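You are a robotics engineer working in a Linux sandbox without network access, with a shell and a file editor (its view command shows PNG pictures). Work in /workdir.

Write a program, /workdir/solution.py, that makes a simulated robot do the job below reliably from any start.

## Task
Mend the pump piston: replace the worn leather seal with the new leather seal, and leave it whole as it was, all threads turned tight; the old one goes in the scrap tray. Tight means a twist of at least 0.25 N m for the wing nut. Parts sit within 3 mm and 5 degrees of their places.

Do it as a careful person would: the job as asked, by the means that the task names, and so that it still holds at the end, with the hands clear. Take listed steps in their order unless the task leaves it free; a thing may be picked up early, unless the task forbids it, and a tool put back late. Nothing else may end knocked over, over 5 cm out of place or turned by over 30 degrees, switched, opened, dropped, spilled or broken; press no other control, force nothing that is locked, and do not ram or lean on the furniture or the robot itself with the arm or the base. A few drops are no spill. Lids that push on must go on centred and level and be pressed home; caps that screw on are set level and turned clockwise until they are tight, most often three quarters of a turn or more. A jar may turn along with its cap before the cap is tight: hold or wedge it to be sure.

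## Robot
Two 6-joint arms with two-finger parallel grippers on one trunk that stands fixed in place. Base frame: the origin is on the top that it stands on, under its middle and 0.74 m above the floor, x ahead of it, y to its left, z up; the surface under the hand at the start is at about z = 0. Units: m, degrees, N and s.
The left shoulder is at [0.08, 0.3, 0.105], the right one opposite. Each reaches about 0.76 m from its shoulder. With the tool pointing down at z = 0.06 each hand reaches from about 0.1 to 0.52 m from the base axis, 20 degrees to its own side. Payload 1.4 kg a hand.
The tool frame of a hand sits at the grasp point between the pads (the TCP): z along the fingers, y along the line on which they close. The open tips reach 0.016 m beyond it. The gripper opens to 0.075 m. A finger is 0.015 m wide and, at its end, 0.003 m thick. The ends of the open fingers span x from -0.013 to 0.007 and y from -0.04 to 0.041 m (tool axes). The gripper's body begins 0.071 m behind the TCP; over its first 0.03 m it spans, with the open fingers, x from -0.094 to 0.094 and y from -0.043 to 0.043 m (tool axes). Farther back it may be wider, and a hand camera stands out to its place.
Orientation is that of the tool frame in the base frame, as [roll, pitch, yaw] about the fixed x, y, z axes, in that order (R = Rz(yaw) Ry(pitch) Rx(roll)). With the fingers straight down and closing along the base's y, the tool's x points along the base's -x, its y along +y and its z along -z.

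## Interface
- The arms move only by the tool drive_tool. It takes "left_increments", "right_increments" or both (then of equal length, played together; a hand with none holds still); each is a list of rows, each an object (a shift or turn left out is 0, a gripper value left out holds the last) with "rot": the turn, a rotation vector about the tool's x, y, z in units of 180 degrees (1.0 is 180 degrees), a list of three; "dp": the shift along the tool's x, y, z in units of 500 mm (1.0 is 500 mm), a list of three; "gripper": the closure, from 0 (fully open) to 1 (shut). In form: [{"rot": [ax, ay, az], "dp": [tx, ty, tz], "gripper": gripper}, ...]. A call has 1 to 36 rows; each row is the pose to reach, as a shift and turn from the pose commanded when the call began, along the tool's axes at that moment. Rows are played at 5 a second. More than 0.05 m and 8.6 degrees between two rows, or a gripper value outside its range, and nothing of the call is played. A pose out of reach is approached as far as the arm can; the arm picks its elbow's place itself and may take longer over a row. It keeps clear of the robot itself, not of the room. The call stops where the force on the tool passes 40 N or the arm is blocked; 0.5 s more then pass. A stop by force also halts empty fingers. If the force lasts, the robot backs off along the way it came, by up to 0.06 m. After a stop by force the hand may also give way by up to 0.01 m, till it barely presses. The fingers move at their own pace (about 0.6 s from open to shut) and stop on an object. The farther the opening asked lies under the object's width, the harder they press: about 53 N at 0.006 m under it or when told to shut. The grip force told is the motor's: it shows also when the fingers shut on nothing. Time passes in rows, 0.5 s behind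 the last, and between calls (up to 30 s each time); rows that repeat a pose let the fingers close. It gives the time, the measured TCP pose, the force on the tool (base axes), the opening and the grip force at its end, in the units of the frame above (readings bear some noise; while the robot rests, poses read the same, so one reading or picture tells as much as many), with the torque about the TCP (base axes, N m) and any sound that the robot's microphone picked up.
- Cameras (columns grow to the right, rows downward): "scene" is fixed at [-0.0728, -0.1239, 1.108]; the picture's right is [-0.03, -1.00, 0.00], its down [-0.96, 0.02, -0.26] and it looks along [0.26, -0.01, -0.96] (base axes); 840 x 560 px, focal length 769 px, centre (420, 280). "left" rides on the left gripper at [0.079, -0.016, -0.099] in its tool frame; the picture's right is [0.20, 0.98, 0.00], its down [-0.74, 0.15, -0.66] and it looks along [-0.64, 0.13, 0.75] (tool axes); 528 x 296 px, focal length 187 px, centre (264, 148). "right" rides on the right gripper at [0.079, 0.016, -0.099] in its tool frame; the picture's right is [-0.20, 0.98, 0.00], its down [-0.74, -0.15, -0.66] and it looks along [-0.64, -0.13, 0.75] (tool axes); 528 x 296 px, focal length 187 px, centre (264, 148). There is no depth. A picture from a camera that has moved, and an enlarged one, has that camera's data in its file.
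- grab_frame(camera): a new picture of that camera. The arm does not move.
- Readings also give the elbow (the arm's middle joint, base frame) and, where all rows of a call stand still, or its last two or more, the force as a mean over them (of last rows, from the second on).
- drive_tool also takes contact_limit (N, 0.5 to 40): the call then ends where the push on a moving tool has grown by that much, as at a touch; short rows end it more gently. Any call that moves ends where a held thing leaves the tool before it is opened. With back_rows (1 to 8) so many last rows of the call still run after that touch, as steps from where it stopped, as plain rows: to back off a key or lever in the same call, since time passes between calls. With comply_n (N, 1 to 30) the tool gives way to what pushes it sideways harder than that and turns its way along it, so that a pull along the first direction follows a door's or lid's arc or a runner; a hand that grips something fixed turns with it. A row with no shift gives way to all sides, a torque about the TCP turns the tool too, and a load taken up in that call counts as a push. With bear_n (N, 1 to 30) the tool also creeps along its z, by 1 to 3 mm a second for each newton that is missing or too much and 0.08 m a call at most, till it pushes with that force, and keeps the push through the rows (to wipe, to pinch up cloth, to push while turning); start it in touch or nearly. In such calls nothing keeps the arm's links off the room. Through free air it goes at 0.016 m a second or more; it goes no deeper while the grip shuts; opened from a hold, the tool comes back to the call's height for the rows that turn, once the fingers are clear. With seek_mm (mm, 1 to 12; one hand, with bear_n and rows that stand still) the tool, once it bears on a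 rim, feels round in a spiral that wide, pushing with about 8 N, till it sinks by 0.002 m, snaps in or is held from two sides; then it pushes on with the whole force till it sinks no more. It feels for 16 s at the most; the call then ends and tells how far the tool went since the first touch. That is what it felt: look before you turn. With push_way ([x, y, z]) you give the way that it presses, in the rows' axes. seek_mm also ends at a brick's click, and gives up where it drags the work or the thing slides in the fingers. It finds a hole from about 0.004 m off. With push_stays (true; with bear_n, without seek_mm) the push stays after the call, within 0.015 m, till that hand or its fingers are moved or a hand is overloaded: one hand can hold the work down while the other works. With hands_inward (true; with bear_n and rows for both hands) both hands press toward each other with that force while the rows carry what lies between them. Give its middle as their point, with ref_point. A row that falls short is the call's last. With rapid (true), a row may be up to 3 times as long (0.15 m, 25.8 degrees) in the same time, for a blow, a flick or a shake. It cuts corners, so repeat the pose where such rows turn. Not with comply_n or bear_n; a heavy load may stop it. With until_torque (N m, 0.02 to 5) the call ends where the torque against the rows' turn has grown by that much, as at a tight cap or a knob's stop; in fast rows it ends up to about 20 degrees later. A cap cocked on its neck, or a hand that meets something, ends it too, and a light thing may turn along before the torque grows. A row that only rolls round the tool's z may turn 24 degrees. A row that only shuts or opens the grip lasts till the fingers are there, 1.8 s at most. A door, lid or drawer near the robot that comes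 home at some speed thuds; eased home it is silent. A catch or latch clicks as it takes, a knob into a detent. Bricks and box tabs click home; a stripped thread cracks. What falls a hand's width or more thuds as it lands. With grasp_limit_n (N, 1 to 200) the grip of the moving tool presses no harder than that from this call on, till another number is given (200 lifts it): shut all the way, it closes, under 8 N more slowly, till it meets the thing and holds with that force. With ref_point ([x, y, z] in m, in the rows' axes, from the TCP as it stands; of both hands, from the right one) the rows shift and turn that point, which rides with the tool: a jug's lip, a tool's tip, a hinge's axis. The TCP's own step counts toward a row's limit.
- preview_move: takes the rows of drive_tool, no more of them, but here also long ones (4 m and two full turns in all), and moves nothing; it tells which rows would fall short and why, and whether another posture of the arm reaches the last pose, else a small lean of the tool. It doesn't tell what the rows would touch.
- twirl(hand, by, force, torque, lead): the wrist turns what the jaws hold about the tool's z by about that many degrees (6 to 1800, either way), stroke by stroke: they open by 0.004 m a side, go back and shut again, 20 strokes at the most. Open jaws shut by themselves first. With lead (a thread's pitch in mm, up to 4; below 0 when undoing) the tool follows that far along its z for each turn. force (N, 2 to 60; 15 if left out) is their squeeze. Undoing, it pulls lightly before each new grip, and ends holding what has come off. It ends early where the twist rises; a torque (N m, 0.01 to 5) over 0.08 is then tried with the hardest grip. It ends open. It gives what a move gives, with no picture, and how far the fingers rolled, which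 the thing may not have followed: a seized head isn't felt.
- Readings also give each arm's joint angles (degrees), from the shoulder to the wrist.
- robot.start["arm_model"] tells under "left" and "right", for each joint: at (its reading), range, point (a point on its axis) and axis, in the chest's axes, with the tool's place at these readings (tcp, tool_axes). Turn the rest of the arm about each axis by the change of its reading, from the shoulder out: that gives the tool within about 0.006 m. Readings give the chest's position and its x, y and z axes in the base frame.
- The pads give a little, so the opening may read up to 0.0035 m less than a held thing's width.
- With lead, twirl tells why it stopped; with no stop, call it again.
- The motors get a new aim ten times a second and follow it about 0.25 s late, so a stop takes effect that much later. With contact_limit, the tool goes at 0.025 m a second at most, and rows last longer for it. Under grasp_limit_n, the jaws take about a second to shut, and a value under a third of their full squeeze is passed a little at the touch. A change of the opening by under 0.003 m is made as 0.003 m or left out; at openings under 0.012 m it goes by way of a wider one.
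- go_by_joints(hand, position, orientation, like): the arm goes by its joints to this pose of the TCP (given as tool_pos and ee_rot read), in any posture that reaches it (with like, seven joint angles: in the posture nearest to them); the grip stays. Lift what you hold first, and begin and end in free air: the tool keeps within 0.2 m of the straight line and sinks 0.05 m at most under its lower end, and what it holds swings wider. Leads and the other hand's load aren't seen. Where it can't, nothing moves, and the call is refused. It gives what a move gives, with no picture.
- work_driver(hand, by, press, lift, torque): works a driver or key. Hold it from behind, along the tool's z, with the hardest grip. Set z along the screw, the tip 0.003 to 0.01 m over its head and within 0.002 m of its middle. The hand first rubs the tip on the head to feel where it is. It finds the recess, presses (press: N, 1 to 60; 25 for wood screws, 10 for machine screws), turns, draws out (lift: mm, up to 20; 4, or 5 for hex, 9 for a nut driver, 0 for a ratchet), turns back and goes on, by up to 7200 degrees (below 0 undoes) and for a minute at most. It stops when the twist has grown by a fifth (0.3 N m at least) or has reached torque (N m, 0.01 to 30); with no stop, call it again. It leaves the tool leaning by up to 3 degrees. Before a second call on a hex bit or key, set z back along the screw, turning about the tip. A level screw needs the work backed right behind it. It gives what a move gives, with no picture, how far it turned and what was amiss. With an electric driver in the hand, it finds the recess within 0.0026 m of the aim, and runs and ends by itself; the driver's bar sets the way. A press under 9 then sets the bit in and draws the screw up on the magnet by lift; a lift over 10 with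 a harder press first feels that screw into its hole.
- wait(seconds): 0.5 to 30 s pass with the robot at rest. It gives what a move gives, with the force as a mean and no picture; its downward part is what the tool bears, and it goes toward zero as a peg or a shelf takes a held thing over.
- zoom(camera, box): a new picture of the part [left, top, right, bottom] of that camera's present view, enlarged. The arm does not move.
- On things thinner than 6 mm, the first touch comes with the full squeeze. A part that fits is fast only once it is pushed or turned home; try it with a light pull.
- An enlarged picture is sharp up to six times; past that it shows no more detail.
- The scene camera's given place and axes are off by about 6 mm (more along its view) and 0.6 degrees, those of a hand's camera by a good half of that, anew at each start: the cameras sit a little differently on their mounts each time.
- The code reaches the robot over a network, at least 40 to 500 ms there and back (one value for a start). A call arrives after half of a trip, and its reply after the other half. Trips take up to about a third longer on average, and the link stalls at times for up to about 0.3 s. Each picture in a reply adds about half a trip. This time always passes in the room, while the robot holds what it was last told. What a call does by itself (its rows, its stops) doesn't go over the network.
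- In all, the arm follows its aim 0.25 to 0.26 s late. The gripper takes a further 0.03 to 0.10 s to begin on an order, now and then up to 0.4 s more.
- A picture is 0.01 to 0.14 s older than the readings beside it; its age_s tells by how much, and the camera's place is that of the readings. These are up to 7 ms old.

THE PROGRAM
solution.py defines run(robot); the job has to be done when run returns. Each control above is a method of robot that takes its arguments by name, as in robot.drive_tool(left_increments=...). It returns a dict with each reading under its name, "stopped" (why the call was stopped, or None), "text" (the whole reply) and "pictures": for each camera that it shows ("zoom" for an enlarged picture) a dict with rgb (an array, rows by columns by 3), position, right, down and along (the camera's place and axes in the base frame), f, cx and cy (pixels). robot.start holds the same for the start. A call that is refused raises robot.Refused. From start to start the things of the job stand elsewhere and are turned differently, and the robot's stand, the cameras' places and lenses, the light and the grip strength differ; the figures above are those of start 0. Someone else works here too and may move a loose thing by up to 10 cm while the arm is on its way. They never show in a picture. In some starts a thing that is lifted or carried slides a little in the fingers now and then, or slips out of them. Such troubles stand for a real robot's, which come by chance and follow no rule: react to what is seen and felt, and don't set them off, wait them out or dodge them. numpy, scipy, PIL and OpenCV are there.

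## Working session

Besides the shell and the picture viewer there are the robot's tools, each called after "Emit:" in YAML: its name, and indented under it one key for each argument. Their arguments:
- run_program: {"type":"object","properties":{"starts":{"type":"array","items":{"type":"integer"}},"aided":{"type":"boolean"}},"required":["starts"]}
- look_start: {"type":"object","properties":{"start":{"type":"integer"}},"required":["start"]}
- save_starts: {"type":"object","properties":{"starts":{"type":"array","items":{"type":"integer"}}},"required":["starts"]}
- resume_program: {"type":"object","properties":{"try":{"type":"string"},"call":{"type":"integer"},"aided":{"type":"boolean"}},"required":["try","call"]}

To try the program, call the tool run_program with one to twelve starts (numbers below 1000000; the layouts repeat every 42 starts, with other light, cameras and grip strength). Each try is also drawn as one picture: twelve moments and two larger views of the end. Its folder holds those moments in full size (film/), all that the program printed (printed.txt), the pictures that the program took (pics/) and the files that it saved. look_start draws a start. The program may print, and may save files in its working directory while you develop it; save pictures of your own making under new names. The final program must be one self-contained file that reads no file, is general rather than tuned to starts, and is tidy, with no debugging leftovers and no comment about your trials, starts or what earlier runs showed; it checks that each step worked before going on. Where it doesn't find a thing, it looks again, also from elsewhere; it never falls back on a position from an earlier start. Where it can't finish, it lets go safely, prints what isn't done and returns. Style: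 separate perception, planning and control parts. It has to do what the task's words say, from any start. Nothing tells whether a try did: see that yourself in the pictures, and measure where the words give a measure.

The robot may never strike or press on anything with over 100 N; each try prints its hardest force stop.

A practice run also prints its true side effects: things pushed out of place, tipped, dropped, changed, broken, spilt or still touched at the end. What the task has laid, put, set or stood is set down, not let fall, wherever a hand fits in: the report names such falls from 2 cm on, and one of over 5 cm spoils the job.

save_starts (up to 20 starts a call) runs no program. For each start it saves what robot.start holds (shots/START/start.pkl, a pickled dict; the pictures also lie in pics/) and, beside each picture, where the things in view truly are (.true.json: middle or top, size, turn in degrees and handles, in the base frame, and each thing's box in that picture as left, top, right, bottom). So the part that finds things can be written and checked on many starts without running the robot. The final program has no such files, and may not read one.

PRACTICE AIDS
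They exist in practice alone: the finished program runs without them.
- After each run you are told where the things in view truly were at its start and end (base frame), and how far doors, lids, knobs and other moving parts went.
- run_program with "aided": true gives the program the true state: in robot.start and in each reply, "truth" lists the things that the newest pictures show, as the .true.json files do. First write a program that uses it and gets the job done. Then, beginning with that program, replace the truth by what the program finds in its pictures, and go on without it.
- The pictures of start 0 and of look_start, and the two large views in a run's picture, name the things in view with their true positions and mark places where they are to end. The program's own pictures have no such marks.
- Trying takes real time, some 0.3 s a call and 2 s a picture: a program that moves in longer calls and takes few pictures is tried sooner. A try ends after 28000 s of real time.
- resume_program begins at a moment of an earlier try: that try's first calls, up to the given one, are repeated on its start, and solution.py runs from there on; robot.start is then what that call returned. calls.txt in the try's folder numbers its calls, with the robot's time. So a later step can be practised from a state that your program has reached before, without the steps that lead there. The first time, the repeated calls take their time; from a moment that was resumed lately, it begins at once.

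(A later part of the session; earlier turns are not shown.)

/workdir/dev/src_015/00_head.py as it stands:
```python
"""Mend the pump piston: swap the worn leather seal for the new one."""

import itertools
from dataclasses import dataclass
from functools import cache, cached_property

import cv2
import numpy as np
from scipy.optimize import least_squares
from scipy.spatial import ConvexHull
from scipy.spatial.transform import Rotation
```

```bash
cd /workdir && ls && wc -l src/*.py && ls runs | tail -5 && cat build.sh && cat dev/lg.sh
```

```text
build.sh
dev
mont.py
pics
runs
shots
solution.py
src
start0
summ.py
view
   14 src/00_head.py
   90 src/10_geometry.py
  107 src/20_kinematics.py
  158 src/30_shapes.py
  134 src/40_things.py
   49 src/45_hand.py
  190 src/50_view.py
  109 src/55_finding.py
  244 src/60_planning.py
  184 src/70_control.py
  323 src/80_skills.py
  153 src/85_nut.py
  279 src/90_job.py
 2034 total
019_start19
019_start2
019_start20
019_start3
019_start4
#!/bin/bash
# usage: build.sh [extra files appended]
cd /workdir; cat src/*.py "$@" > solution.py; python -c "
import ast;ast.parse(open('solution.py').read())"; python -m pyflakes solution.py 2>/dev/null | head; wc -l solution.py
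#!/bin/bash
# lg.sh run from-pattern [n] : compact log
sed -n "/$2/,\$p" /workdir/runs/$1/log.txt | grep -v "match stack\|trim True\|sup 0\.[0-3].* seen 1.00\| stow$\|set_gap" | sed 's/ q \[[^]]*\]//; s/  */ /g; s/\[ /[/g; s/ \]/]/g; s/\. / /g; s/\.\]/]/g' | cut -c1-${4:-150} | head -${3:-100}
```

```bash
cd /workdir && cat src/00_head.py src/10_geometry.py src/20_kinematics.py src/30_shapes.py src/40_things.py
```

```text
"""Mend the pump piston: swap the worn leather seal for the new one."""

import copy
import itertools
from collections import Counter
from dataclasses import dataclass
from functools import cache, cached_property

import cv2
import numpy as np
from scipy.optimize import least_squares
from scipy.spatial import ConvexHull
from scipy.spatial.transform import Rotation

# ======================================================================== geometry

MM = 1e-3
DEG = np.pi / 180
UP = np.array([0.0, 0.0, 1.0])


def unit(v):
    v = np.asarray(v, float)
    return v / np.maximum(np.linalg.norm(v, axis=-1, keepdims=True), 1e-12)


def turn(rotvec):
    return cv2.Rodrigues(np.asarray(rotvec, float).reshape(3, 1))[0]


def turn_z(angle):
    return turn([0.0, 0.0, angle])


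def rotvec_of(rotation):
    return Rotation.from_matrix(rotation).as_rotvec()


def rotvec_near(rotation, previous):
    """A rotation vector that goes on from a previous one, past a half turn if need be."""
    rotvec = rotvec_of(rotation)
    return min(rotvec, rotvec - 2 * np.pi * unit(rotvec), key=lambda r: np.linalg.norm(r - previous))


def nearest_rotation(matrix):
    u, _, vt = np.linalg.svd(matrix)
    return u @ vt


def turn_between(a, b):
    """The shortest rotation that takes the direction a to the direction b."""
    a, b = unit(a), unit(b)
    axis = np.cross(a, b)
    if np.linalg.norm(axis) < 1e-9:
        axis = np.cross(a, [1.0, 0.0, 0.0] if abs(a[0]) < 0.9 else [0.0, 1.0, 0.0])
        return np.eye(3) if a @ b > 0 else turn(unit(axis) * np.pi)
    return turn(unit(axis) * np.arctan2(np.linalg.norm(axis), a @ b))


def angle_between(a, b):
    return float(np.arccos(np.clip(unit(a) @ unit(b), -1.0, 1.0)))


def wrap(angle, period=2 * np.pi):
    return (angle + period / 2) % period - period / 2


def frame(rotation=None, position=(0.0, 0.0, 0.0)):
    pose = np.eye(4)
    if rotation is not None:
        pose[:3, :3] = rotation
    pose[:3, 3] = position
    return pose


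def inverse(pose):
    return frame(pose[:3, :3].T, -pose[:3, :3].T @ pose[:3, 3])


def apply(pose, points):
    return np.asarray(points, float) @ pose[:3, :3].T + pose[:3, 3]


def shifted(pose, shift):
    return frame(pose[:3, :3], pose[:3, 3] + np.asarray(shift, float))


def difference(pose, reference):
    """Shift and rotation vector, in the outer frame's axes, from reference to pose."""
    return np.r_[pose[:3, 3] - reference[:3, 3], rotvec_of(pose[:3, :3] @ reference[:3, :3].T)]


def displaced(pose, change):
    return frame(turn(change[3:]) @ pose[:3, :3], pose[:3, 3] + change[:3])


def heading(vector):
    return float(np.arctan2(vector[1], vector[0]))


def along(angle):
    return np.array([np.cos(angle), np.sin(angle), 0.0])


class Chain:
    """Forward and inverse kinematics of one arm, in the terms of its readings."""

    JOINTS = [0, 1, 3, 4, 5, 6]
    LEAST_ELBOW_BEND = 20 * DEG

    def __init__(self, start, side):
        model = start["arm_model"][side]
        chest = np.array(start["chest position"])
        self.rest = np.radians(model["at"])[self.JOINTS]
        self.limits = np.radians(model["range"])[self.JOINTS]
        self.limits[2, 0] = self.LEAST_ELBOW_BEND
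        self.points = np.array(model["point"])[self.JOINTS] + chest
        self.axes = unit(np.array(model["axis"])[self.JOINTS])
        self.tool = frame(nearest_rotation(np.array(model["tool_axes"]).T), model["tcp"] + chest)
        self.base = self.points[0]
        out = unit(np.cross(self.axes[1], UP))
        wrist = self.points[5] + self.axes[5] * ((self.points[4] - self.points[5]) @ self.axes[5])
        self.wrist = apply(inverse(self.tool), wrist)
        corners = [complex((p - self.base) @ out, p[2]) for p in (*self.points[1:4], wrist)]
        self.shoulder = corners[0]
        self.links = np.diff(corners)
        self.heading = heading(out)

    def walk(self, joints):
        """The tool's pose, and each joint's point and axis."""
        rotation, shift = np.eye(3), np.zeros(3)
        points, axes = [], []
        for point, axis, change in zip(self.points, self.axes, joints - self.rest):
            points.append(rotation @ point + shift)
            axes.append(rotation @ axis)
            rotation = rotation @ turn(axis * change)
            shift = points[-1] - rotation @ point
        return frame(rotation, shift) @ self.tool, np.array(points), np.array(axes)

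    def pose(self, joints):
        return self.walk(joints)[0]

    def jacobian(self, joints):
        pose, points, axes = self.walk(joints)
        return np.vstack([np.cross(axes, pose[:3, 3] - points).T, axes.T])

    def joints(self, pose):
        """The elbow-up joint angles for a pose, or None where the links are too short."""
        pointing = pose[:3, 2]
        wrist = apply(pose, self.wrist)
        bearing = heading(wrist - self.base)
        out = along(bearing)
        hand = complex(pointing @ out, pointing[2])
        upper, fore, drop = np.abs(self.links)
        span = complex((wrist - self.base) @ out, wrist[2]) - drop * hand / abs(hand) - self.shoulder
        cosine = (upper ** 2 + abs(span) ** 2 - fore ** 2) / (2 * upper * abs(span))
        if abs(cosine) > 0.998:
            return None
        elbow = upper * span / abs(span) * np.exp(1j * np.arccos(cosine))
        pitches = np.angle(self.links / np.array([elbow, span - elbow, hand]))
        change = np.zeros(6)
        change[0] = wrap(bearing - self.heading) * np.sign(self.axes[0, 2])
        change[1:4] = np.diff(np.r_[0.0, pitches])
        left = (turn(self.axes[0] * change[0]) @ turn(self.axes[1] * pitches[2])).T
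        left = left @ pose[:3, :3] @ self.tool[:3, :3].T
        lean, roll = self.axes[4], self.axes[5]
        change[4] = np.arctan2(np.cross(roll, left @ roll) @ lean, roll @ left @ roll)
        change[5] = rotvec_of(turn(-lean * change[4]) @ left) @ roll
        return self.rest + change

    def room(self, joints):
        """How far the joint that is nearest to an end of its range stays from it."""
        if joints is None:
            return -np.inf
        return float(min((joints - self.limits[:, 0]).min(), (self.limits[:, 1] - joints).min()))


class Calibration:
    """Where the tool truly is at given joint readings, learnt from sightings of a known thing.

    Its errors are the joints' zeros, a shift of the arm's base, and a shift and turn of the tool."""

    SPREAD = np.r_[[2 * DEG] * 6, 15 * MM, 15 * MM, 5 * MM, [3 * MM] * 3, [0.4 * DEG] * 3]
    NOISE = np.r_[[0.8 * MM] * 3, [0.25 * DEG] * 3]

    def __init__(self, chain):
        self.chain = chain
        self.errors = np.zeros(15)
        self.sightings = []

    def pose(self, joints, errors=None):
        errors = self.errors if errors is None else errors
        tool = self.chain.pose(joints + errors[:6]) @ displaced(np.eye(4), errors[9:])
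        return shifted(tool, errors[6:9])

    def joints(self, pose):
        flange = shifted(pose, -self.errors[6:9]) @ inverse(displaced(np.eye(4), self.errors[9:]))
        joints = self.chain.joints(flange)
        return None if joints is None else joints - self.errors[:6]

    def learn(self, joints, seen_from_tool, true_pose):
        self.sightings.append((joints, seen_from_tool, true_pose))

        def misfit(scaled):
            misses = [difference(self.pose(angles, scaled * self.SPREAD) @ seen, true) / self.NOISE
                      for angles, seen, true in self.sightings]
            return np.concatenate([*misses, scaled])

        scaled = least_squares(misfit, self.errors / self.SPREAD, loss="soft_l1", f_scale=2, max_nfev=12).x
        self.errors = scaled * self.SPREAD


# ======================================================================== shapes
# A shape tells where its edges lie for an eye, which points it hides from that eye and how far
# points stay from it. Shapes are given in mm and answer in m.

SKIN = 0.25 * MM


def circle(radius, height):
    count = int(np.clip(2 * np.pi * radius / (2.5 * MM), 16, 60))
    angles = (np.arange(count) + 0.5) * 2 * np.pi / count
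    cos, sin = np.cos(angles), np.sin(angles)
    return np.c_[radius * cos, radius * sin, np.full(count, height)], np.c_[-sin, cos, 0 * sin]


def segment(start, end):
    count = int(np.clip(np.linalg.norm(end - start) / (2.5 * MM), 2, 30))
    shares = (np.arange(count)[:, None] + 1) / (count + 1)
    return start + (end - start) * shares, np.tile(unit(end - start), (count, 1))


class Shape:
    def edges(self, eye):
        return []

    def hides(self, points, eye):
        return np.zeros(len(points), bool)

    def distance(self, points):
        return np.full(len(points), np.inf)

    def outline(self, eye):
        """Points and tangents of the edges that the shape itself leaves in sight."""
        points, tangents = (np.vstack(column) for column in zip(*self.edges(eye)))
        seen = ~self.hides(points, eye)
        return points[seen], tangents[seen]


class Wire(Shape):
    """Edges along a row of corners."""

    def __init__(self, corners):
        corners = np.array(corners, float) * MM
        self.segments = [segment(a, b) for a, b in zip(corners, corners[1:])]

    def edges(self, eye):
        return self.segments


class Tube(Shape):
    """An upright ring or cylinder, whose radii are smaller by taper at its foot."""

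    def __init__(self, inner, outer, low, high, taper=0.0):
        self.inner, self.outer, self.low, self.high = np.array([inner, outer, low, high]) * MM
        self.foot = self.outer - taper * MM
        self.slope = taper / (high - low)
        self.rings = [circle(self.outer, self.high), circle(self.foot, self.low)]
        if inner:
            self.rings.append(circle(self.inner, self.high))

    def edges(self, eye):
        grazing = (self.foot + self.slope * (eye[2] - self.low)) / max(np.hypot(*eye[:2]), MM)
        if abs(grazing) >= 1:
            return self.rings
        sides = [along(heading(eye) + sign * np.arccos(grazing)) for sign in (1, -1)]
        return self.rings + [segment(side * self.foot + UP * self.low,
                                     side * self.outer + UP * self.high) for side in sides]

    def hides(self, points, eye):
        rays = eye - points
        rise = np.where(np.abs(rays[:, 2]) < 1e-9, 1e-9, rays[:, 2])
        bounds = (np.array([[self.low + SKIN], [self.high - SKIN]]) - points[:, 2]) / rise
        enter, leave = np.maximum(bounds.min(0), 0), np.minimum(bounds.max(0), 1)
        nearest = -(points * rays)[:, :2].sum(1) / np.maximum((rays[:, :2] ** 2).sum(1), 1e-12)
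        stops = points + rays * np.array([enter, np.clip(nearest, enter, leave), leave])[..., None]
        radii = np.hypot(stops[..., 0], stops[..., 1]) + self.slope * (self.high - stops[..., 2])
        return (leave > enter) & (radii.min(0) < self.outer - SKIN) & (radii.max(0) > self.inner + SKIN)

    def distance(self, points):
        beside = np.hypot(points[:, 0], points[:, 1]) - self.outer
        beyond = np.maximum(self.low - points[:, 2], points[:, 2] - self.high)
        return np.maximum(beside, beyond)


class Block(Shape):
    """The convex hull of some corners. It has no edges to look for."""

    def __init__(self, corners):
        planes = ConvexHull(np.array(corners, float) * MM).equations
        self.planes = np.unique(planes.round(7), axis=0)

    def heights(self, points):
        return points @ self.planes[:, :3].T + self.planes[:, 3]

    def hides(self, points, eye):
        near, far = self.heights(points) + SKIN, self.heights(eye) + SKIN
        crossing = near / np.where(np.abs(near - far) < 1e-12, 1e-12, near - far)
        enter = np.where(near > far, crossing, 0).max(1, initial=0)
        leave = np.where(near <= far, crossing, 1).min(1, initial=1)
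        return enter < leave

    def distance(self, points):
        return self.heights(points).max(1)


def box(xs, ys, zs):
    return Block(list(itertools.product(xs, ys, zs)))


class Slab(Block):
    """A flat box with rounded edges, of which only the silhouette shows."""

    def __init__(self, half_x, half_y, height, rounding, corner=0.0):
        self.rounding, self.corner = rounding * MM, corner * MM
        self.half = np.array([half_x, half_y, height / 2]) * MM - self.rounding
        self.middle = UP * height / 2 * MM
        super().__init__((self.middle + self.half * list(itertools.product((-1, 1), repeat=3))) / MM)

    def edges(self, eye):
        found = []
        for length, side, level in itertools.product((0, 1), (-1, 1), (-1, 1)):
            way = np.eye(3)[length]
            outward = np.eye(3)[1 - length] * side + UP * level
            centre = self.middle + self.half * outward
            sight = (eye - centre) * (1 - way)
            across = unit(np.cross(way, sight))
            normal = unit(across * np.sign(across @ outward) + sight * self.rounding / (sight @ sight))
            if (normal * outward).min() >= 0:
                centre, half = centre + normal * self.rounding, way * (self.half - self.corner)
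                found.append(segment(centre - half, centre + half))
        return found

    def distance(self, points):
        return super().distance(points) - self.rounding


class Group(Shape):
    """Shapes that belong together, each given alone or with its pose."""

    def __init__(self, members):
        self.members = [m if isinstance(m, tuple) else (m, np.eye(4)) for m in members]

    def edges(self, eye):
        return [(apply(pose, points), tangents @ pose[:3, :3].T) for shape, pose in self.members
                for points, tangents in shape.edges(apply(inverse(pose), eye))]

    def hides(self, points, eye):
        hidden = super().hides(points, eye)
        for shape, pose in self.members:
            hidden |= shape.hides(apply(inverse(pose), points), apply(inverse(pose), eye))
        return hidden

    def distance(self, points):
        least = super().distance(points)
        for shape, pose in self.members:
            least = np.minimum(least, shape.distance(apply(inverse(pose), points)))
        return least


# ======================================================================== the things

@dataclass(frozen=True)
class Colour:
    """Called with a view, it tells from 0 to 1 how much each pixel shows this colour."""

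    tint: tuple
    spread: tuple

    def __call__(self, view):
        return 1 / (1 + (np.square((view.tints - self.tint) / self.spread).sum(2) / 4) ** 2)


GREEN = Colour((0.0, 0.0, 0.0), (0.04, 0.06, 0.5))
BLACK = Colour((0.12, 0.13, -0.5), (0.04, 0.06, 0.3))
WHITE = Colour((0.16, 0.09, 0.55), (0.05, 0.08, 0.25))
BROWN = Colour((0.26, -0.05, -0.53), (0.06, 0.08, 0.3))
BRASS = Colour((0.39, -0.55, -0.3), (0.12, 0.22, 0.6))
TAN = Colour((0.47, -0.26, 0.05), (0.08, 0.11, 0.3))
RED = Colour((1.05, 0.0, -0.35), (0.25, 0.18, 0.4))


def ground(view):
    """The table, or the tray's floor."""
    return np.maximum(GREEN(view), RED(view))


def polish(view):
    """Bright steel mirrors what is around it, and shows only by its many edges."""
    return np.clip(cv2.GaussianBlur(np.max(view.edge_maps, axis=0), (0, 0), 2.5) / 2 - 0.25, 0, 1)


@dataclass(eq=False)
class Thing:
    """probes are colours, each with the points where it should show. symmetry is the turn after
    which the thing looks the same, 0 if it is round. grid is the step of a search for it."""

    name: str
    shape: Shape
    probes: list
    symmetry: float
    grid: float


@dataclass(eq=False)
class Part(Thing):
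    """A thing that goes on the rod. seat is the height of its foot there, width is what the jaws
    close on, tips is how high over its foot they end, and squeeze is their force."""

    radius: float
    seat: float
    width: float
    tips: float
    opening: float
    squeeze: float


def lattice(xs, ys, zs):
    return np.array(list(itertools.product(xs, ys, zs)), float) * MM


def rounds(*radii_and_heights):
    return np.array([(along(angle) * radius + UP * height) * MM for radius, height in radii_and_heights
                     for angle in np.arange(10) * np.pi / 5])


def border(half_x, half_y, height):
    return np.vstack([lattice((-half_x, half_x), np.linspace(-0.7, 0.7, 4) * half_y, [height]),
                      lattice(np.linspace(-0.7, 0.7, 4) * half_x, (-half_y, half_y), [height])])


def bolt_head(x, y):
    rim = [(x + 5.9 * np.cos(a), y + 5.9 * np.sin(a)) for a in np.arange(7) * np.pi / 3]
    return Group([Wire([(*corner, 14) for corner in rim]),
                  Block([(*corner, z) for corner in rim for z in (10, 14)])])


def wing(side):
    profile = [(9, 1.3), (15.9, 3.3), (24.2, 13.3), (24, 19.2), (21.1, 23), (13.4, 21.4), (9.4, 13.2)]
    faces = [[(x, side * y, z) for y, z in profile] for x in (-1.9, 1.9)]
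    return Group([Block(faces[0] + faces[1]), Wire(faces[0]), Wire(faces[1])])


def on_board(shares, ys):
    """Points on the leaflet's sloping face, by their share of its height."""
    return np.array([(-96 + 136 * share, y, 265 * share) for share in shares for y in ys])


ROD_TOP = 127 * MM
WING_TIPS = 16 * MM
THREAD_LEAD = 1.5 * MM
TRAY_FLOOR = 4 * MM

PISTON = Thing("piston", Group([
    Slab(45, 65, 10, 3), *(bolt_head(x, y) for x in (-32, 32) for y in (-52, 52)),
    box((-26, 26), (-29, 29), (10, 37)), Tube(0, 5, 30, 126), Tube(0, 4, 126, 127),
    Tube(0, 28, 46, 52), Tube(0, 17.7, 52, 65), Tube(0, 28, 65, 72)]),
    [(BLACK, border(37, 57, 8)), (GREEN, border(62, 82, 5)), (BRASS, rounds((20, 80), (27, 60)))],
    symmetry=np.pi, grid=10 * MM)

TRAY = Thing("scrap tray", Slab(54.3, 65.4, 30, 2.5, corner=10),
             [(RED, np.vstack([border(47, 57, 15), rounds((20, 15))])), (GREEN, border(72, 82, 15))],
             symmetry=np.pi, grid=10 * MM)

TRAY_WALLS = Group([box((side * 50, side * 55), (-65, 65), (0, 30)) for side in (1, -1)]
                   + [box((-55, 55), (side * 60, side * 65), (0, 30)) for side in (1, -1)])

BOARD = on_board((0, 1), (-210, 210))[[0, 1, 3, 2, 0]]
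LEAFLET = Thing("leaflet", Group([Wire(BOARD), Block([*BOARD, (96, -210, 0), (96, 210, 0)])]),
                [(WHITE, on_board((0.06, 0.25, 0.5), np.linspace(-195, 195, 10)) * MM),
                 (GREEN, np.vstack([lattice([-115], np.linspace(-200, 200, 10), [0]),
                                    lattice((-85, -55), (-235, 235), [0])]))],
                symmetry=np.pi, grid=20 * MM)

SEAL_SHAPE = Group([Tube(26.6, 30, 3, 17, taper=1.3), Tube(5.5, 25.5, 0, 4.4)])
WORN_SEAL, NEW_SEAL = (
    Part(name, SEAL_SHAPE, [(colour, rounds((13, 9), (24, 9))), (ground, rounds((42, 9)))], 0, 5 * MM,
         radius=30 * MM, seat=72 * MM, width=60 * MM, tips=4 * MM, opening=75 * MM, squeeze=15)
    for name, colour in (("worn seal", BROWN), ("new seal", TAN)))

FOLLOWER = Part("follower", Group([Tube(5.5, 24.5, 1.8, 6), Tube(5.5, 12, 6, 26)]),
                [(BRASS, rounds((19, 4), (9, 15))), (ground, rounds((36, 4)))], 0, 5 * MM,
                radius=25 * MM, seat=76 * MM, width=24 * MM, tips=12 * MM, opening=38 * MM, squeeze=40)

SPACER = Part("spacer", Tube(5.5, 17.2, 0, 12),
              [(WHITE, rounds((12, 9))), (ground, rounds((27, 6)))], 0, 4 * MM,
              radius=17 * MM, seat=102 * MM, width=34 * MM, tips=3 * MM, opening=54 * MM, squeeze=40)

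NUT = Part("wing nut", Group([Tube(5, 10, 0, 12), wing(1), wing(-1)]),
           [(polish, np.vstack([rounds((7.5, 8)), lattice([0], (-20, -15, 15, 20), (12, 17))])),
            (GREEN, rounds((36, 8)))], np.pi, 5 * MM,
           radius=25 * MM, seat=114 * MM, width=49 * MM, tips=6 * MM, opening=70 * MM, squeeze=60)
```

```bash
cd /workdir && cat src/45_hand.py src/50_view.py src/55_finding.py
```

```text
# ======================================================================== the hand
# Corners in the tool frame, in mm. A finger's y counts outward from its inner face.

OPEN = 75 * MM
DOWNWARD = np.diag([-1.0, 1.0, -1.0])
PAD = np.array([1.0, 0.0, 11.0]) * MM
KNUCKLE = [(-36, 0, -27), (-36, 12, -27), (10, 0, -27), (10, 14, -27)]
FINGER_TIP = [(7, 0, 15.7), (7, 2.7, 15.7), (-4.5, 0, 15.7), (-4.5, 2.7, 15.7),
              (-18, 0, 0), (-18, 5, 0), (8, 5.2, 0), *KNUCKLE]
FINGER_ROOT = [*KNUCKLE, *itertools.product((-94, 12), (0, 30), (-71, -55))]
FINGER_EDGES = [[(7, 2.7, 15), (7, 5.2, 0), (7, 7.2, -11)], [(7, 0, 15.7), (-4.5, 0, 15.7), (-18, 0, 0)]]
HAND_BODY = [list(itertools.product(*spans)) for spans in (
    ((-94, 8), (-43, 43), (-101, -71)), ((-76, -12), (-32, 32), (-200, -101)),
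    ((-12, 94), (-28, 28), (-120, -86)))]


def on_both_fingers(corners, gap):
    return [(np.array(corners, float) + [0, gap / MM / 2, 0]) * [1, side, 1] for side in (1, -1)]


def finger_edges(gap):
    return Group([Wire(corners) for edge in FINGER_EDGES for corners in on_both_fingers(edge, gap)])


def hand_blocks(gap):
    return [*on_both_fingers(FINGER_TIP, gap), *on_both_fingers(FINGER_ROOT, gap), *HAND_BODY]


def fingers_shape(gap):
    return Group([Block(corners) for corners in hand_blocks(gap)[:5]])


@cache
def hand_points(gap):
    """Points spread through the hand, for telling how near it comes to things."""
    corners = [np.array(block, float) for block in hand_blocks(gap)]
    between = [np.linspace(a, b, int(np.linalg.norm(b - a) / 10) + 2)
               for block in corners for a, b in itertools.combinations(block, 2)]
    points = np.vstack(corners + between)
    return points[np.unique(np.round(points / 14), axis=0, return_index=True)[1]] * MM


def grip_of(part, pitch):
    """The part's pose in the tool frame when it is taken with the fingers leaning by pitch."""
    upright = turn([0, -pitch, 0]) @ DOWNWARD
    height = part.tips + 6 * MM * np.sin(pitch) + 4.7 * MM * np.cos(pitch)
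    return inverse(frame(upright, UP * height - upright @ PAD))


# ======================================================================== perception

class View:
    """A picture, with the pose that its camera is taken to have."""

    def __init__(self, picture, pose=None):
        self.rgb = np.ascontiguousarray(picture["rgb"])
        self.size = np.array(self.rgb.shape[1::-1])
        self.focal = float(picture["f"])
        self.centre = np.array([picture["cx"], picture["cy"]], float)
        axes = np.column_stack([picture["right"], picture["down"], picture["along"]])
        self.pose = frame(nearest_rotation(axes), picture["position"]) if pose is None else pose
        self.smooth = cv2.GaussianBlur(self.rgb.astype(np.float32), (0, 0), 0.7)
        self.maps = {}

    @property
    def eye(self):
        return self.pose[:3, 3]

    def project(self, points):
        """Pixel coordinates; what lies behind the camera lands far outside the picture."""
        local = apply(inverse(self.pose), points)
        pixels = self.centre + self.focal * local[..., :2] / np.maximum(local[..., 2:], MM)
        return np.where(local[..., 2:] > MM, np.clip(pixels, -1e4, 1e4), -1e4)

    def ray(self, pixel):
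        return unit(self.pose[:3, :3] @ np.r_[(pixel - self.centre) / self.focal, 1.0])

    def inside(self, pixels, margin=3):
        return ((pixels > margin) & (pixels < self.size - margin)).all(-1)

    def sample(self, pixels):
        grid = (pixels - 0.5).astype(np.float32)
        return cv2.remap(self.smooth, grid[..., 0], grid[..., 1], cv2.INTER_LINEAR,
                         borderMode=cv2.BORDER_REPLICATE)

    def normals(self, points, tangents):
        way = unit(self.project(points + 0.1 * MM * tangents) - self.project(points))
        return np.c_[-way[:, 1], way[:, 0]]

    @cached_property
    def edge_maps(self):
        """For twelve directions, how well each pixel shows an edge that faces that way."""
        blurred = cv2.GaussianBlur(self.smooth, (0, 0), 1.0)
        dx, dy = cv2.Sobel(blurred, -1, 1, 0) / 8, cv2.Sobel(blurred, -1, 0, 1) / 8
        slopes = [np.minimum(np.linalg.norm(dx * np.cos(angle) + dy * np.sin(angle), axis=2), 6)
                  for angle in np.arange(12, dtype=np.float32) * np.float32(np.pi / 12)]
        return [slopes[i] - 0.7 * slopes[(i + 6) % 12] for i in range(12)]

    @cached_property
    def tints(self):
        """Each pixel's red-green, blue-green and brightness, as logarithms against the table's."""
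        red, green, blue = np.moveaxis(np.log(self.smooth + 4), 2, 0)
        tints = np.dstack([red - green, blue - green, (red + green + blue) / 3])
        table = (tints[..., 0] < 0.03) & (tints[..., 0] + tints[..., 1] < -0.18)
        return tints - (np.median(tints[table], axis=0) if table.any() else 0.0)

    def likeness(self, colour, points):
        """From 0 to 1, how much each point shows a colour; unknown ones get a middling value."""
        pixels = self.project(points)
        inside = self.inside(pixels, 0)
        columns, rows = np.moveaxis(np.where(inside[..., None], pixels, 0).astype(int), -1, 0)
        if colour not in self.maps:
            self.maps[colour] = colour(self)
        return np.where(inside, self.maps[colour][rows, columns], 0.3)

    def reds(self):
        """The same view with nothing in it but the silhouettes of what is red."""
        view = copy.copy(self)
        view.smooth = np.dstack([np.clip(self.tints[..., 0] - 0.3, 0, 0.45) * 200] * 3).astype(np.float32)
        vars(view).pop("edge_maps", None)
        return view

    def nearest_edges(self, pixels, normals, scale):
        """The offset along each normal to the likeliest edge near by, and its contrast."""
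        steps = np.arange(-2 * scale - 3, 2 * scale + 3.01, 0.5)
        line = pixels[:, None] + normals[:, None] * steps[:, None]
        tangents = np.c_[normals[:, 1], -normals[:, 0]][:, None]
        profile = sum(self.sample(line + tangents * aside) for aside in (-1.5, 0, 1.5)) / 3
        pairs = profile[:, 1:] + profile[:, :-1]
        slope = np.linalg.norm(pairs[:, 2:] - pairs[:, :-2], axis=2) / 2
        before, middle, after = slope[:, :-2], slope[:, 1:-1], slope[:, 2:]
        offsets = steps[2:-3] + 0.25
        merit = np.sqrt(np.minimum(middle, 25)) * np.exp(-0.5 * (offsets / scale) ** 2)
        merit *= (middle >= before) & (middle > after)
        best = np.arange(len(pixels)), merit.argmax(1)
        bend = np.minimum(before[best] - 2 * middle[best] + after[best], -1e-6)
        fine = 0.5 * np.clip(0.5 * (before[best] - after[best]) / bend, -1, 1)
        return offsets[best[1]] + fine, middle[best] * (merit[best] > 0)


class Camera:
    """One of the robot's cameras. Each view gets the pose that the caller takes it to have."""

    def __init__(self, robot, name):
        self.robot, self.name = robot, name
        self.whole = View(robot.start["pictures"][name])

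    def picture(self, pose, points=None):
        """A new view, enlarged onto some points where they are given."""
        if points is None:
            return View(self.robot.grab_frame(camera=self.name)["pictures"][self.name], pose)
        size = self.whole.size
        pixels = np.clip(self.whole.project(apply(self.whole.pose @ inverse(pose), points)), 0, size)
        half = size / 2 * np.clip((np.ptp(pixels, axis=0) / size).max(), 1 / 4, 1)
        middle = np.clip((pixels.min(0) + pixels.max(0)) / 2, half, size - half)
        corners = [int(round(edge)) for edge in (*(middle - half), *(middle + half))]
        picture = self.robot.zoom(camera=self.name, box=corners)["pictures"]["zoom"]
        return View(picture, pose)


@dataclass
class Match:
    pose: np.ndarray
    support: float
    seen: float


def edges_in_sight(view, shape, pose, cover):
    """The outline's points and tangents that should show, and what share of it they are."""
    points, tangents = shape.outline(apply(inverse(pose), view.eye))
    points, tangents = apply(pose, points), tangents @ pose[:3, :3].T
    seen = view.inside(view.project(points)) & ~cover.hides(points, view.eye)
    return points[seen], tangents[seen], float(seen.mean())


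def slide(view, shape, pose, cover, reach):
    """Slides the outline over the picture by up to reach pixels; gives the best score and shift."""
    points, tangents = shape.outline(apply(inverse(pose), view.eye))
    points, tangents = apply(pose, points), tangents @ pose[:3, :3].T
    normals = view.normals(points, tangents)
    facing = np.round(np.arctan2(normals[:, 1], normals[:, 0]) / (np.pi / 12)).astype(int) % 12
    scores = np.zeros((2 * reach + 1, 2 * reach + 1), np.float32)
    seen = ~cover.hides(points, view.eye)
    for corner, index in zip(np.floor(view.project(points[seen])).astype(int) - reach, facing[seen]):
        (left, top), (right, bottom) = np.clip([corner, corner + 2 * reach + 1], 0, view.size)
        if right > left and bottom > top:
            x, y = left - corner[0], top - corner[1]
            patch = view.edge_maps[index][top:bottom, left:right]
            scores[y:y + bottom - top, x:x + right - left] += patch
    row, column = np.unravel_index(scores.argmax(), scores.shape)
    return float(scores.max()), np.array([column, row]) - reach


def align(view, shape, pose, spread, cover, scales=(5, 3.5, 2.5, 2, 1.5, 1.2, 1.2)):
    """Draws the outline onto the picture's edges. spread is how far the pose may well be off."""
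    start, stiffness = pose, 1 / np.square(spread)
    support = seen = 0.0
    for scale in scales:
        points, tangents, seen = edges_in_sight(view, shape, pose, cover)
        if len(points) < 12:
            return Match(pose, 0.0, seen)
        pixels, normals = view.project(points), view.normals(points, tangents)
        offsets, contrast = view.nearest_edges(pixels, normals, scale)
        trust = np.minimum(contrast / 10, 1) * (contrast > 2)
        local = apply(inverse(pose), points)
        for _ in range(4):
            points = apply(pose, local)
            misses = offsets - ((view.project(points) - pixels) * normals).sum(1)
            weights = trust / (1 + (misses / (0.4 * scale)) ** 2)
            ahead = apply(inverse(view.pose), points)
            pull = np.c_[normals, -(normals * ahead[:, :2]).sum(1) / ahead[:, 2]]
            pull = pull * view.focal / ahead[:, 2:] @ view.pose[:3, :3].T
            jacobian = np.c_[pull, np.cross(points - pose[:3, 3], pull)]
            pose = displaced(pose, np.linalg.solve(
                jacobian.T * weights @ jacobian + np.diag(stiffness),
                jacobian.T * weights @ misses - stiffness * difference(pose, start)))
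        support = float(np.mean(np.clip(contrast / 3 - 1, 0, 1) * np.exp(-(misses / 0.8) ** 4)))
    return Match(pose, support, seen)


def match(view, shape, guesses, spread, cover=Shape(), reach=15 * MM, swing=False):
    """Fits a shape near the best of some guessed poses. With swing, the guesses are off because
    the camera points another way than it is taken to; else the thing itself stands elsewhere."""
    tried = []
    for pose in guesses:
        middle = apply(pose, shape.outline(apply(inverse(pose), view.eye))[0].mean(0))
        sight, pixel = middle - view.eye, view.project(middle)
        pixels = int(min(reach * view.focal / np.linalg.norm(sight), 150)) + 1
        score, shift = slide(view, shape, pose, cover, pixels)
        ray = view.ray(pixel + shift)
        if swing:
            pose = frame(turn_between(sight, ray), view.eye) @ shifted(pose, -view.eye)
        elif abs(ray[2]) > 0.1:
            pose = shifted(pose, ray * sight[2] / ray[2] - sight)
        tried.append((score, pose))
    tried.sort(key=lambda entry: -entry[0])
    return max((align(view, shape, pose, spread, cover) for _, pose in tried[:3]),
               key=lambda found: found.support)


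LEAST_SUPPORT = 0.45
ON_TABLE = np.r_[20 * MM, 20 * MM, 3 * MM, 0.8 * DEG, 0.8 * DEG, 15 * DEG]


def spread_of(thing, spread):
    """Keeps a round thing from turning about its own axis in a fit."""
    return spread if thing.symmetry else np.r_[spread[:5], 0.01 * DEG]


def turned(pose, angles):
    return [pose @ frame(turn_z(angle * DEG)) for angle in angles]


def surroundings(thing, pose, margin=20 * MM):
    """The corners of a box around a thing, for a view to take in."""
    points = np.vstack([points for points, _ in thing.shape.edges(UP)])
    spans = zip(points.min(0) - margin, points.max(0) + margin)
    return apply(pose, list(itertools.product(*spans)))


def colour_score(view, thing, rotation, positions):
    """How well a thing's colours, and the table around it, show at each of some positions."""
    shares = [view.likeness(colour, positions[:, None] + points @ rotation.T).mean(1)
              for colour, points in thing.probes]
    return np.prod(shares, axis=0) ** (1 / len(shares))


def sweep(view, thing, centre, radius, cover):
    """The likeliest poses of a thing on the table around centre, by colour, the best first."""
    steps = np.arange(-radius, radius + MM, thing.grid)
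    spots = np.array(list(itertools.product(steps, steps, [0.0]))) + centre * [1, 1, 0]
    spots = spots[(np.linalg.norm(spots - centre, axis=1) <= radius) & (spots[:, 0] > 0.03)]
    spots = spots[view.inside(view.project(spots), -60 if thing is LEAFLET else 0)]
    spots = spots[np.linalg.norm(spots - view.eye, axis=1) < 3.2 * MM * view.focal]
    if isinstance(thing, Part):
        spots = spots[~cover.hides(spots + UP * 9 * MM, view.eye)]
    yaws = np.arange(0, thing.symmetry - DEG, 10 * DEG) if thing.symmetry else [0.0]
    scores = np.array([colour_score(view, thing, turn_z(yaw), spots) for yaw in yaws])
    for _ in range(5):
        if scores.max(initial=0) < 0.35:
            break
        yaw, spot = np.unravel_index(scores.argmax(), scores.shape)
        yield frame(turn_z(yaws[yaw]), spots[spot])
        scores[:, np.linalg.norm(spots - spots[spot], axis=1) < 5 * thing.grid] = 0


def sight_standing(view, thing, guess, cover, shape=None):
    """The pose of a thing that stands about where it is guessed to, or None."""
    if thing is TRAY:
        view, groups = view.reds(), [range(-20, 21, 5), range(70, 111, 5)]
    else:
        groups = [range(0, 180, 10) if thing is NUT else range(-20, 21, 5) if thing.symmetry else [0]]
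    fits = [match(view, shape or thing.shape, turned(guess, turns), spread_of(thing, ON_TABLE), cover,
                  reach=4 * thing.grid) for turns in groups]
    fit = max(fits, key=lambda found: found.support * found.seen)
    return fit.pose if fit.support * min(1.0, 2 * fit.seen) > LEAST_SUPPORT else None


def search(picture, thing, centre, radius, cover, shape=None):
    """Looks for a thing's colours around centre, then closely for its shape. Gives its pose or None.

    picture gives a view, enlarged onto some points if it is given any."""
    for guess in sweep(picture(), thing, centre, radius, cover):
        pose = sight_standing(picture(surroundings(thing, guess, 30 * MM)), thing, guess, cover, shape)
        if pose is not None:
            return pose
    return None


def sight_fingers(view, tool, gap):
    """The true pose of the tool, from its fingertips in a hand's view."""
    sight = unit(tool[:3, 3] - view.eye)
    guesses = [shifted(tool, sight * depth * MM) for depth in range(-12, 13, 4)]
    return match(view, finger_edges(gap), guesses, np.r_[[5 * MM] * 3, [0.01 * DEG] * 3], reach=12 * MM)


def sight_piston(view, shape, expected, cover, rough):
    """The piston in a hand's view. With rough, the arm's own errors are still unknown."""
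    if not rough:
        return match(view, shape, [expected], np.r_[[4 * MM] * 3, [0.6 * DEG] * 3], cover, 12 * MM, swing=True)
    sight = unit(expected[:3, 3] - view.eye)
    guesses = [pose for depth in (-30, -15, 0, 15, 30)
               for pose in turned(shifted(expected, sight * depth * MM), (-8, -4, 0, 4, 8))]
    return match(view, shape, guesses, np.r_[[20 * MM] * 3, [5 * DEG] * 3], cover, 55 * MM, swing=True)


def sight_on_rod(view, part, foot, heights, yaws, cover):
    """A part on the rod, whose foot is given, near one of some heights and headings."""
    guesses = [frame(turn_z(yaw), foot + UP * height) for height in heights for yaw in yaws]
    loose = np.r_[0.7 * MM, 0.7 * MM, 4 * MM, 1 * DEG, 1 * DEG, 10 * DEG]
    fit = match(view, part.shape, guesses, spread_of(part, loose), cover, reach=1 * MM)
    on_axis = frame(turn_z(heading(fit.pose[:3, 0])), np.r_[foot[:2], fit.pose[2, 3]])
    strict = loose * [0.04, 0.04, 1, 0.05, 0.05, 1]
    return Match(align(view, part.shape, on_axis, spread_of(part, strict), cover).pose, fit.support, fit.seen)


def sight_held(view, part, expected, tool, cover):
    """A part in the fingers, which may have slid or swivelled there."""
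    pivot = apply(tool, PAD)
    spread = spread_of(part, np.r_[[4 * MM] * 3, [4 * DEG] * 3])
    fit = match(view, part.shape, [expected], spread, cover, reach=5 * MM)
    if fit.support > LEAST_SUPPORT + 0.05:
        return fit
    guesses = [frame(turn(tool[:3, 1] * swivel * DEG), pivot - UP * drop * MM) @ shifted(expected, -pivot)
               for swivel in range(-30, 31, 10) for drop in (-4, 0, 4, 8)]
    return max(fit, match(view, part.shape, guesses, spread, cover, reach=10 * MM), key=lambda m: m.support)
```

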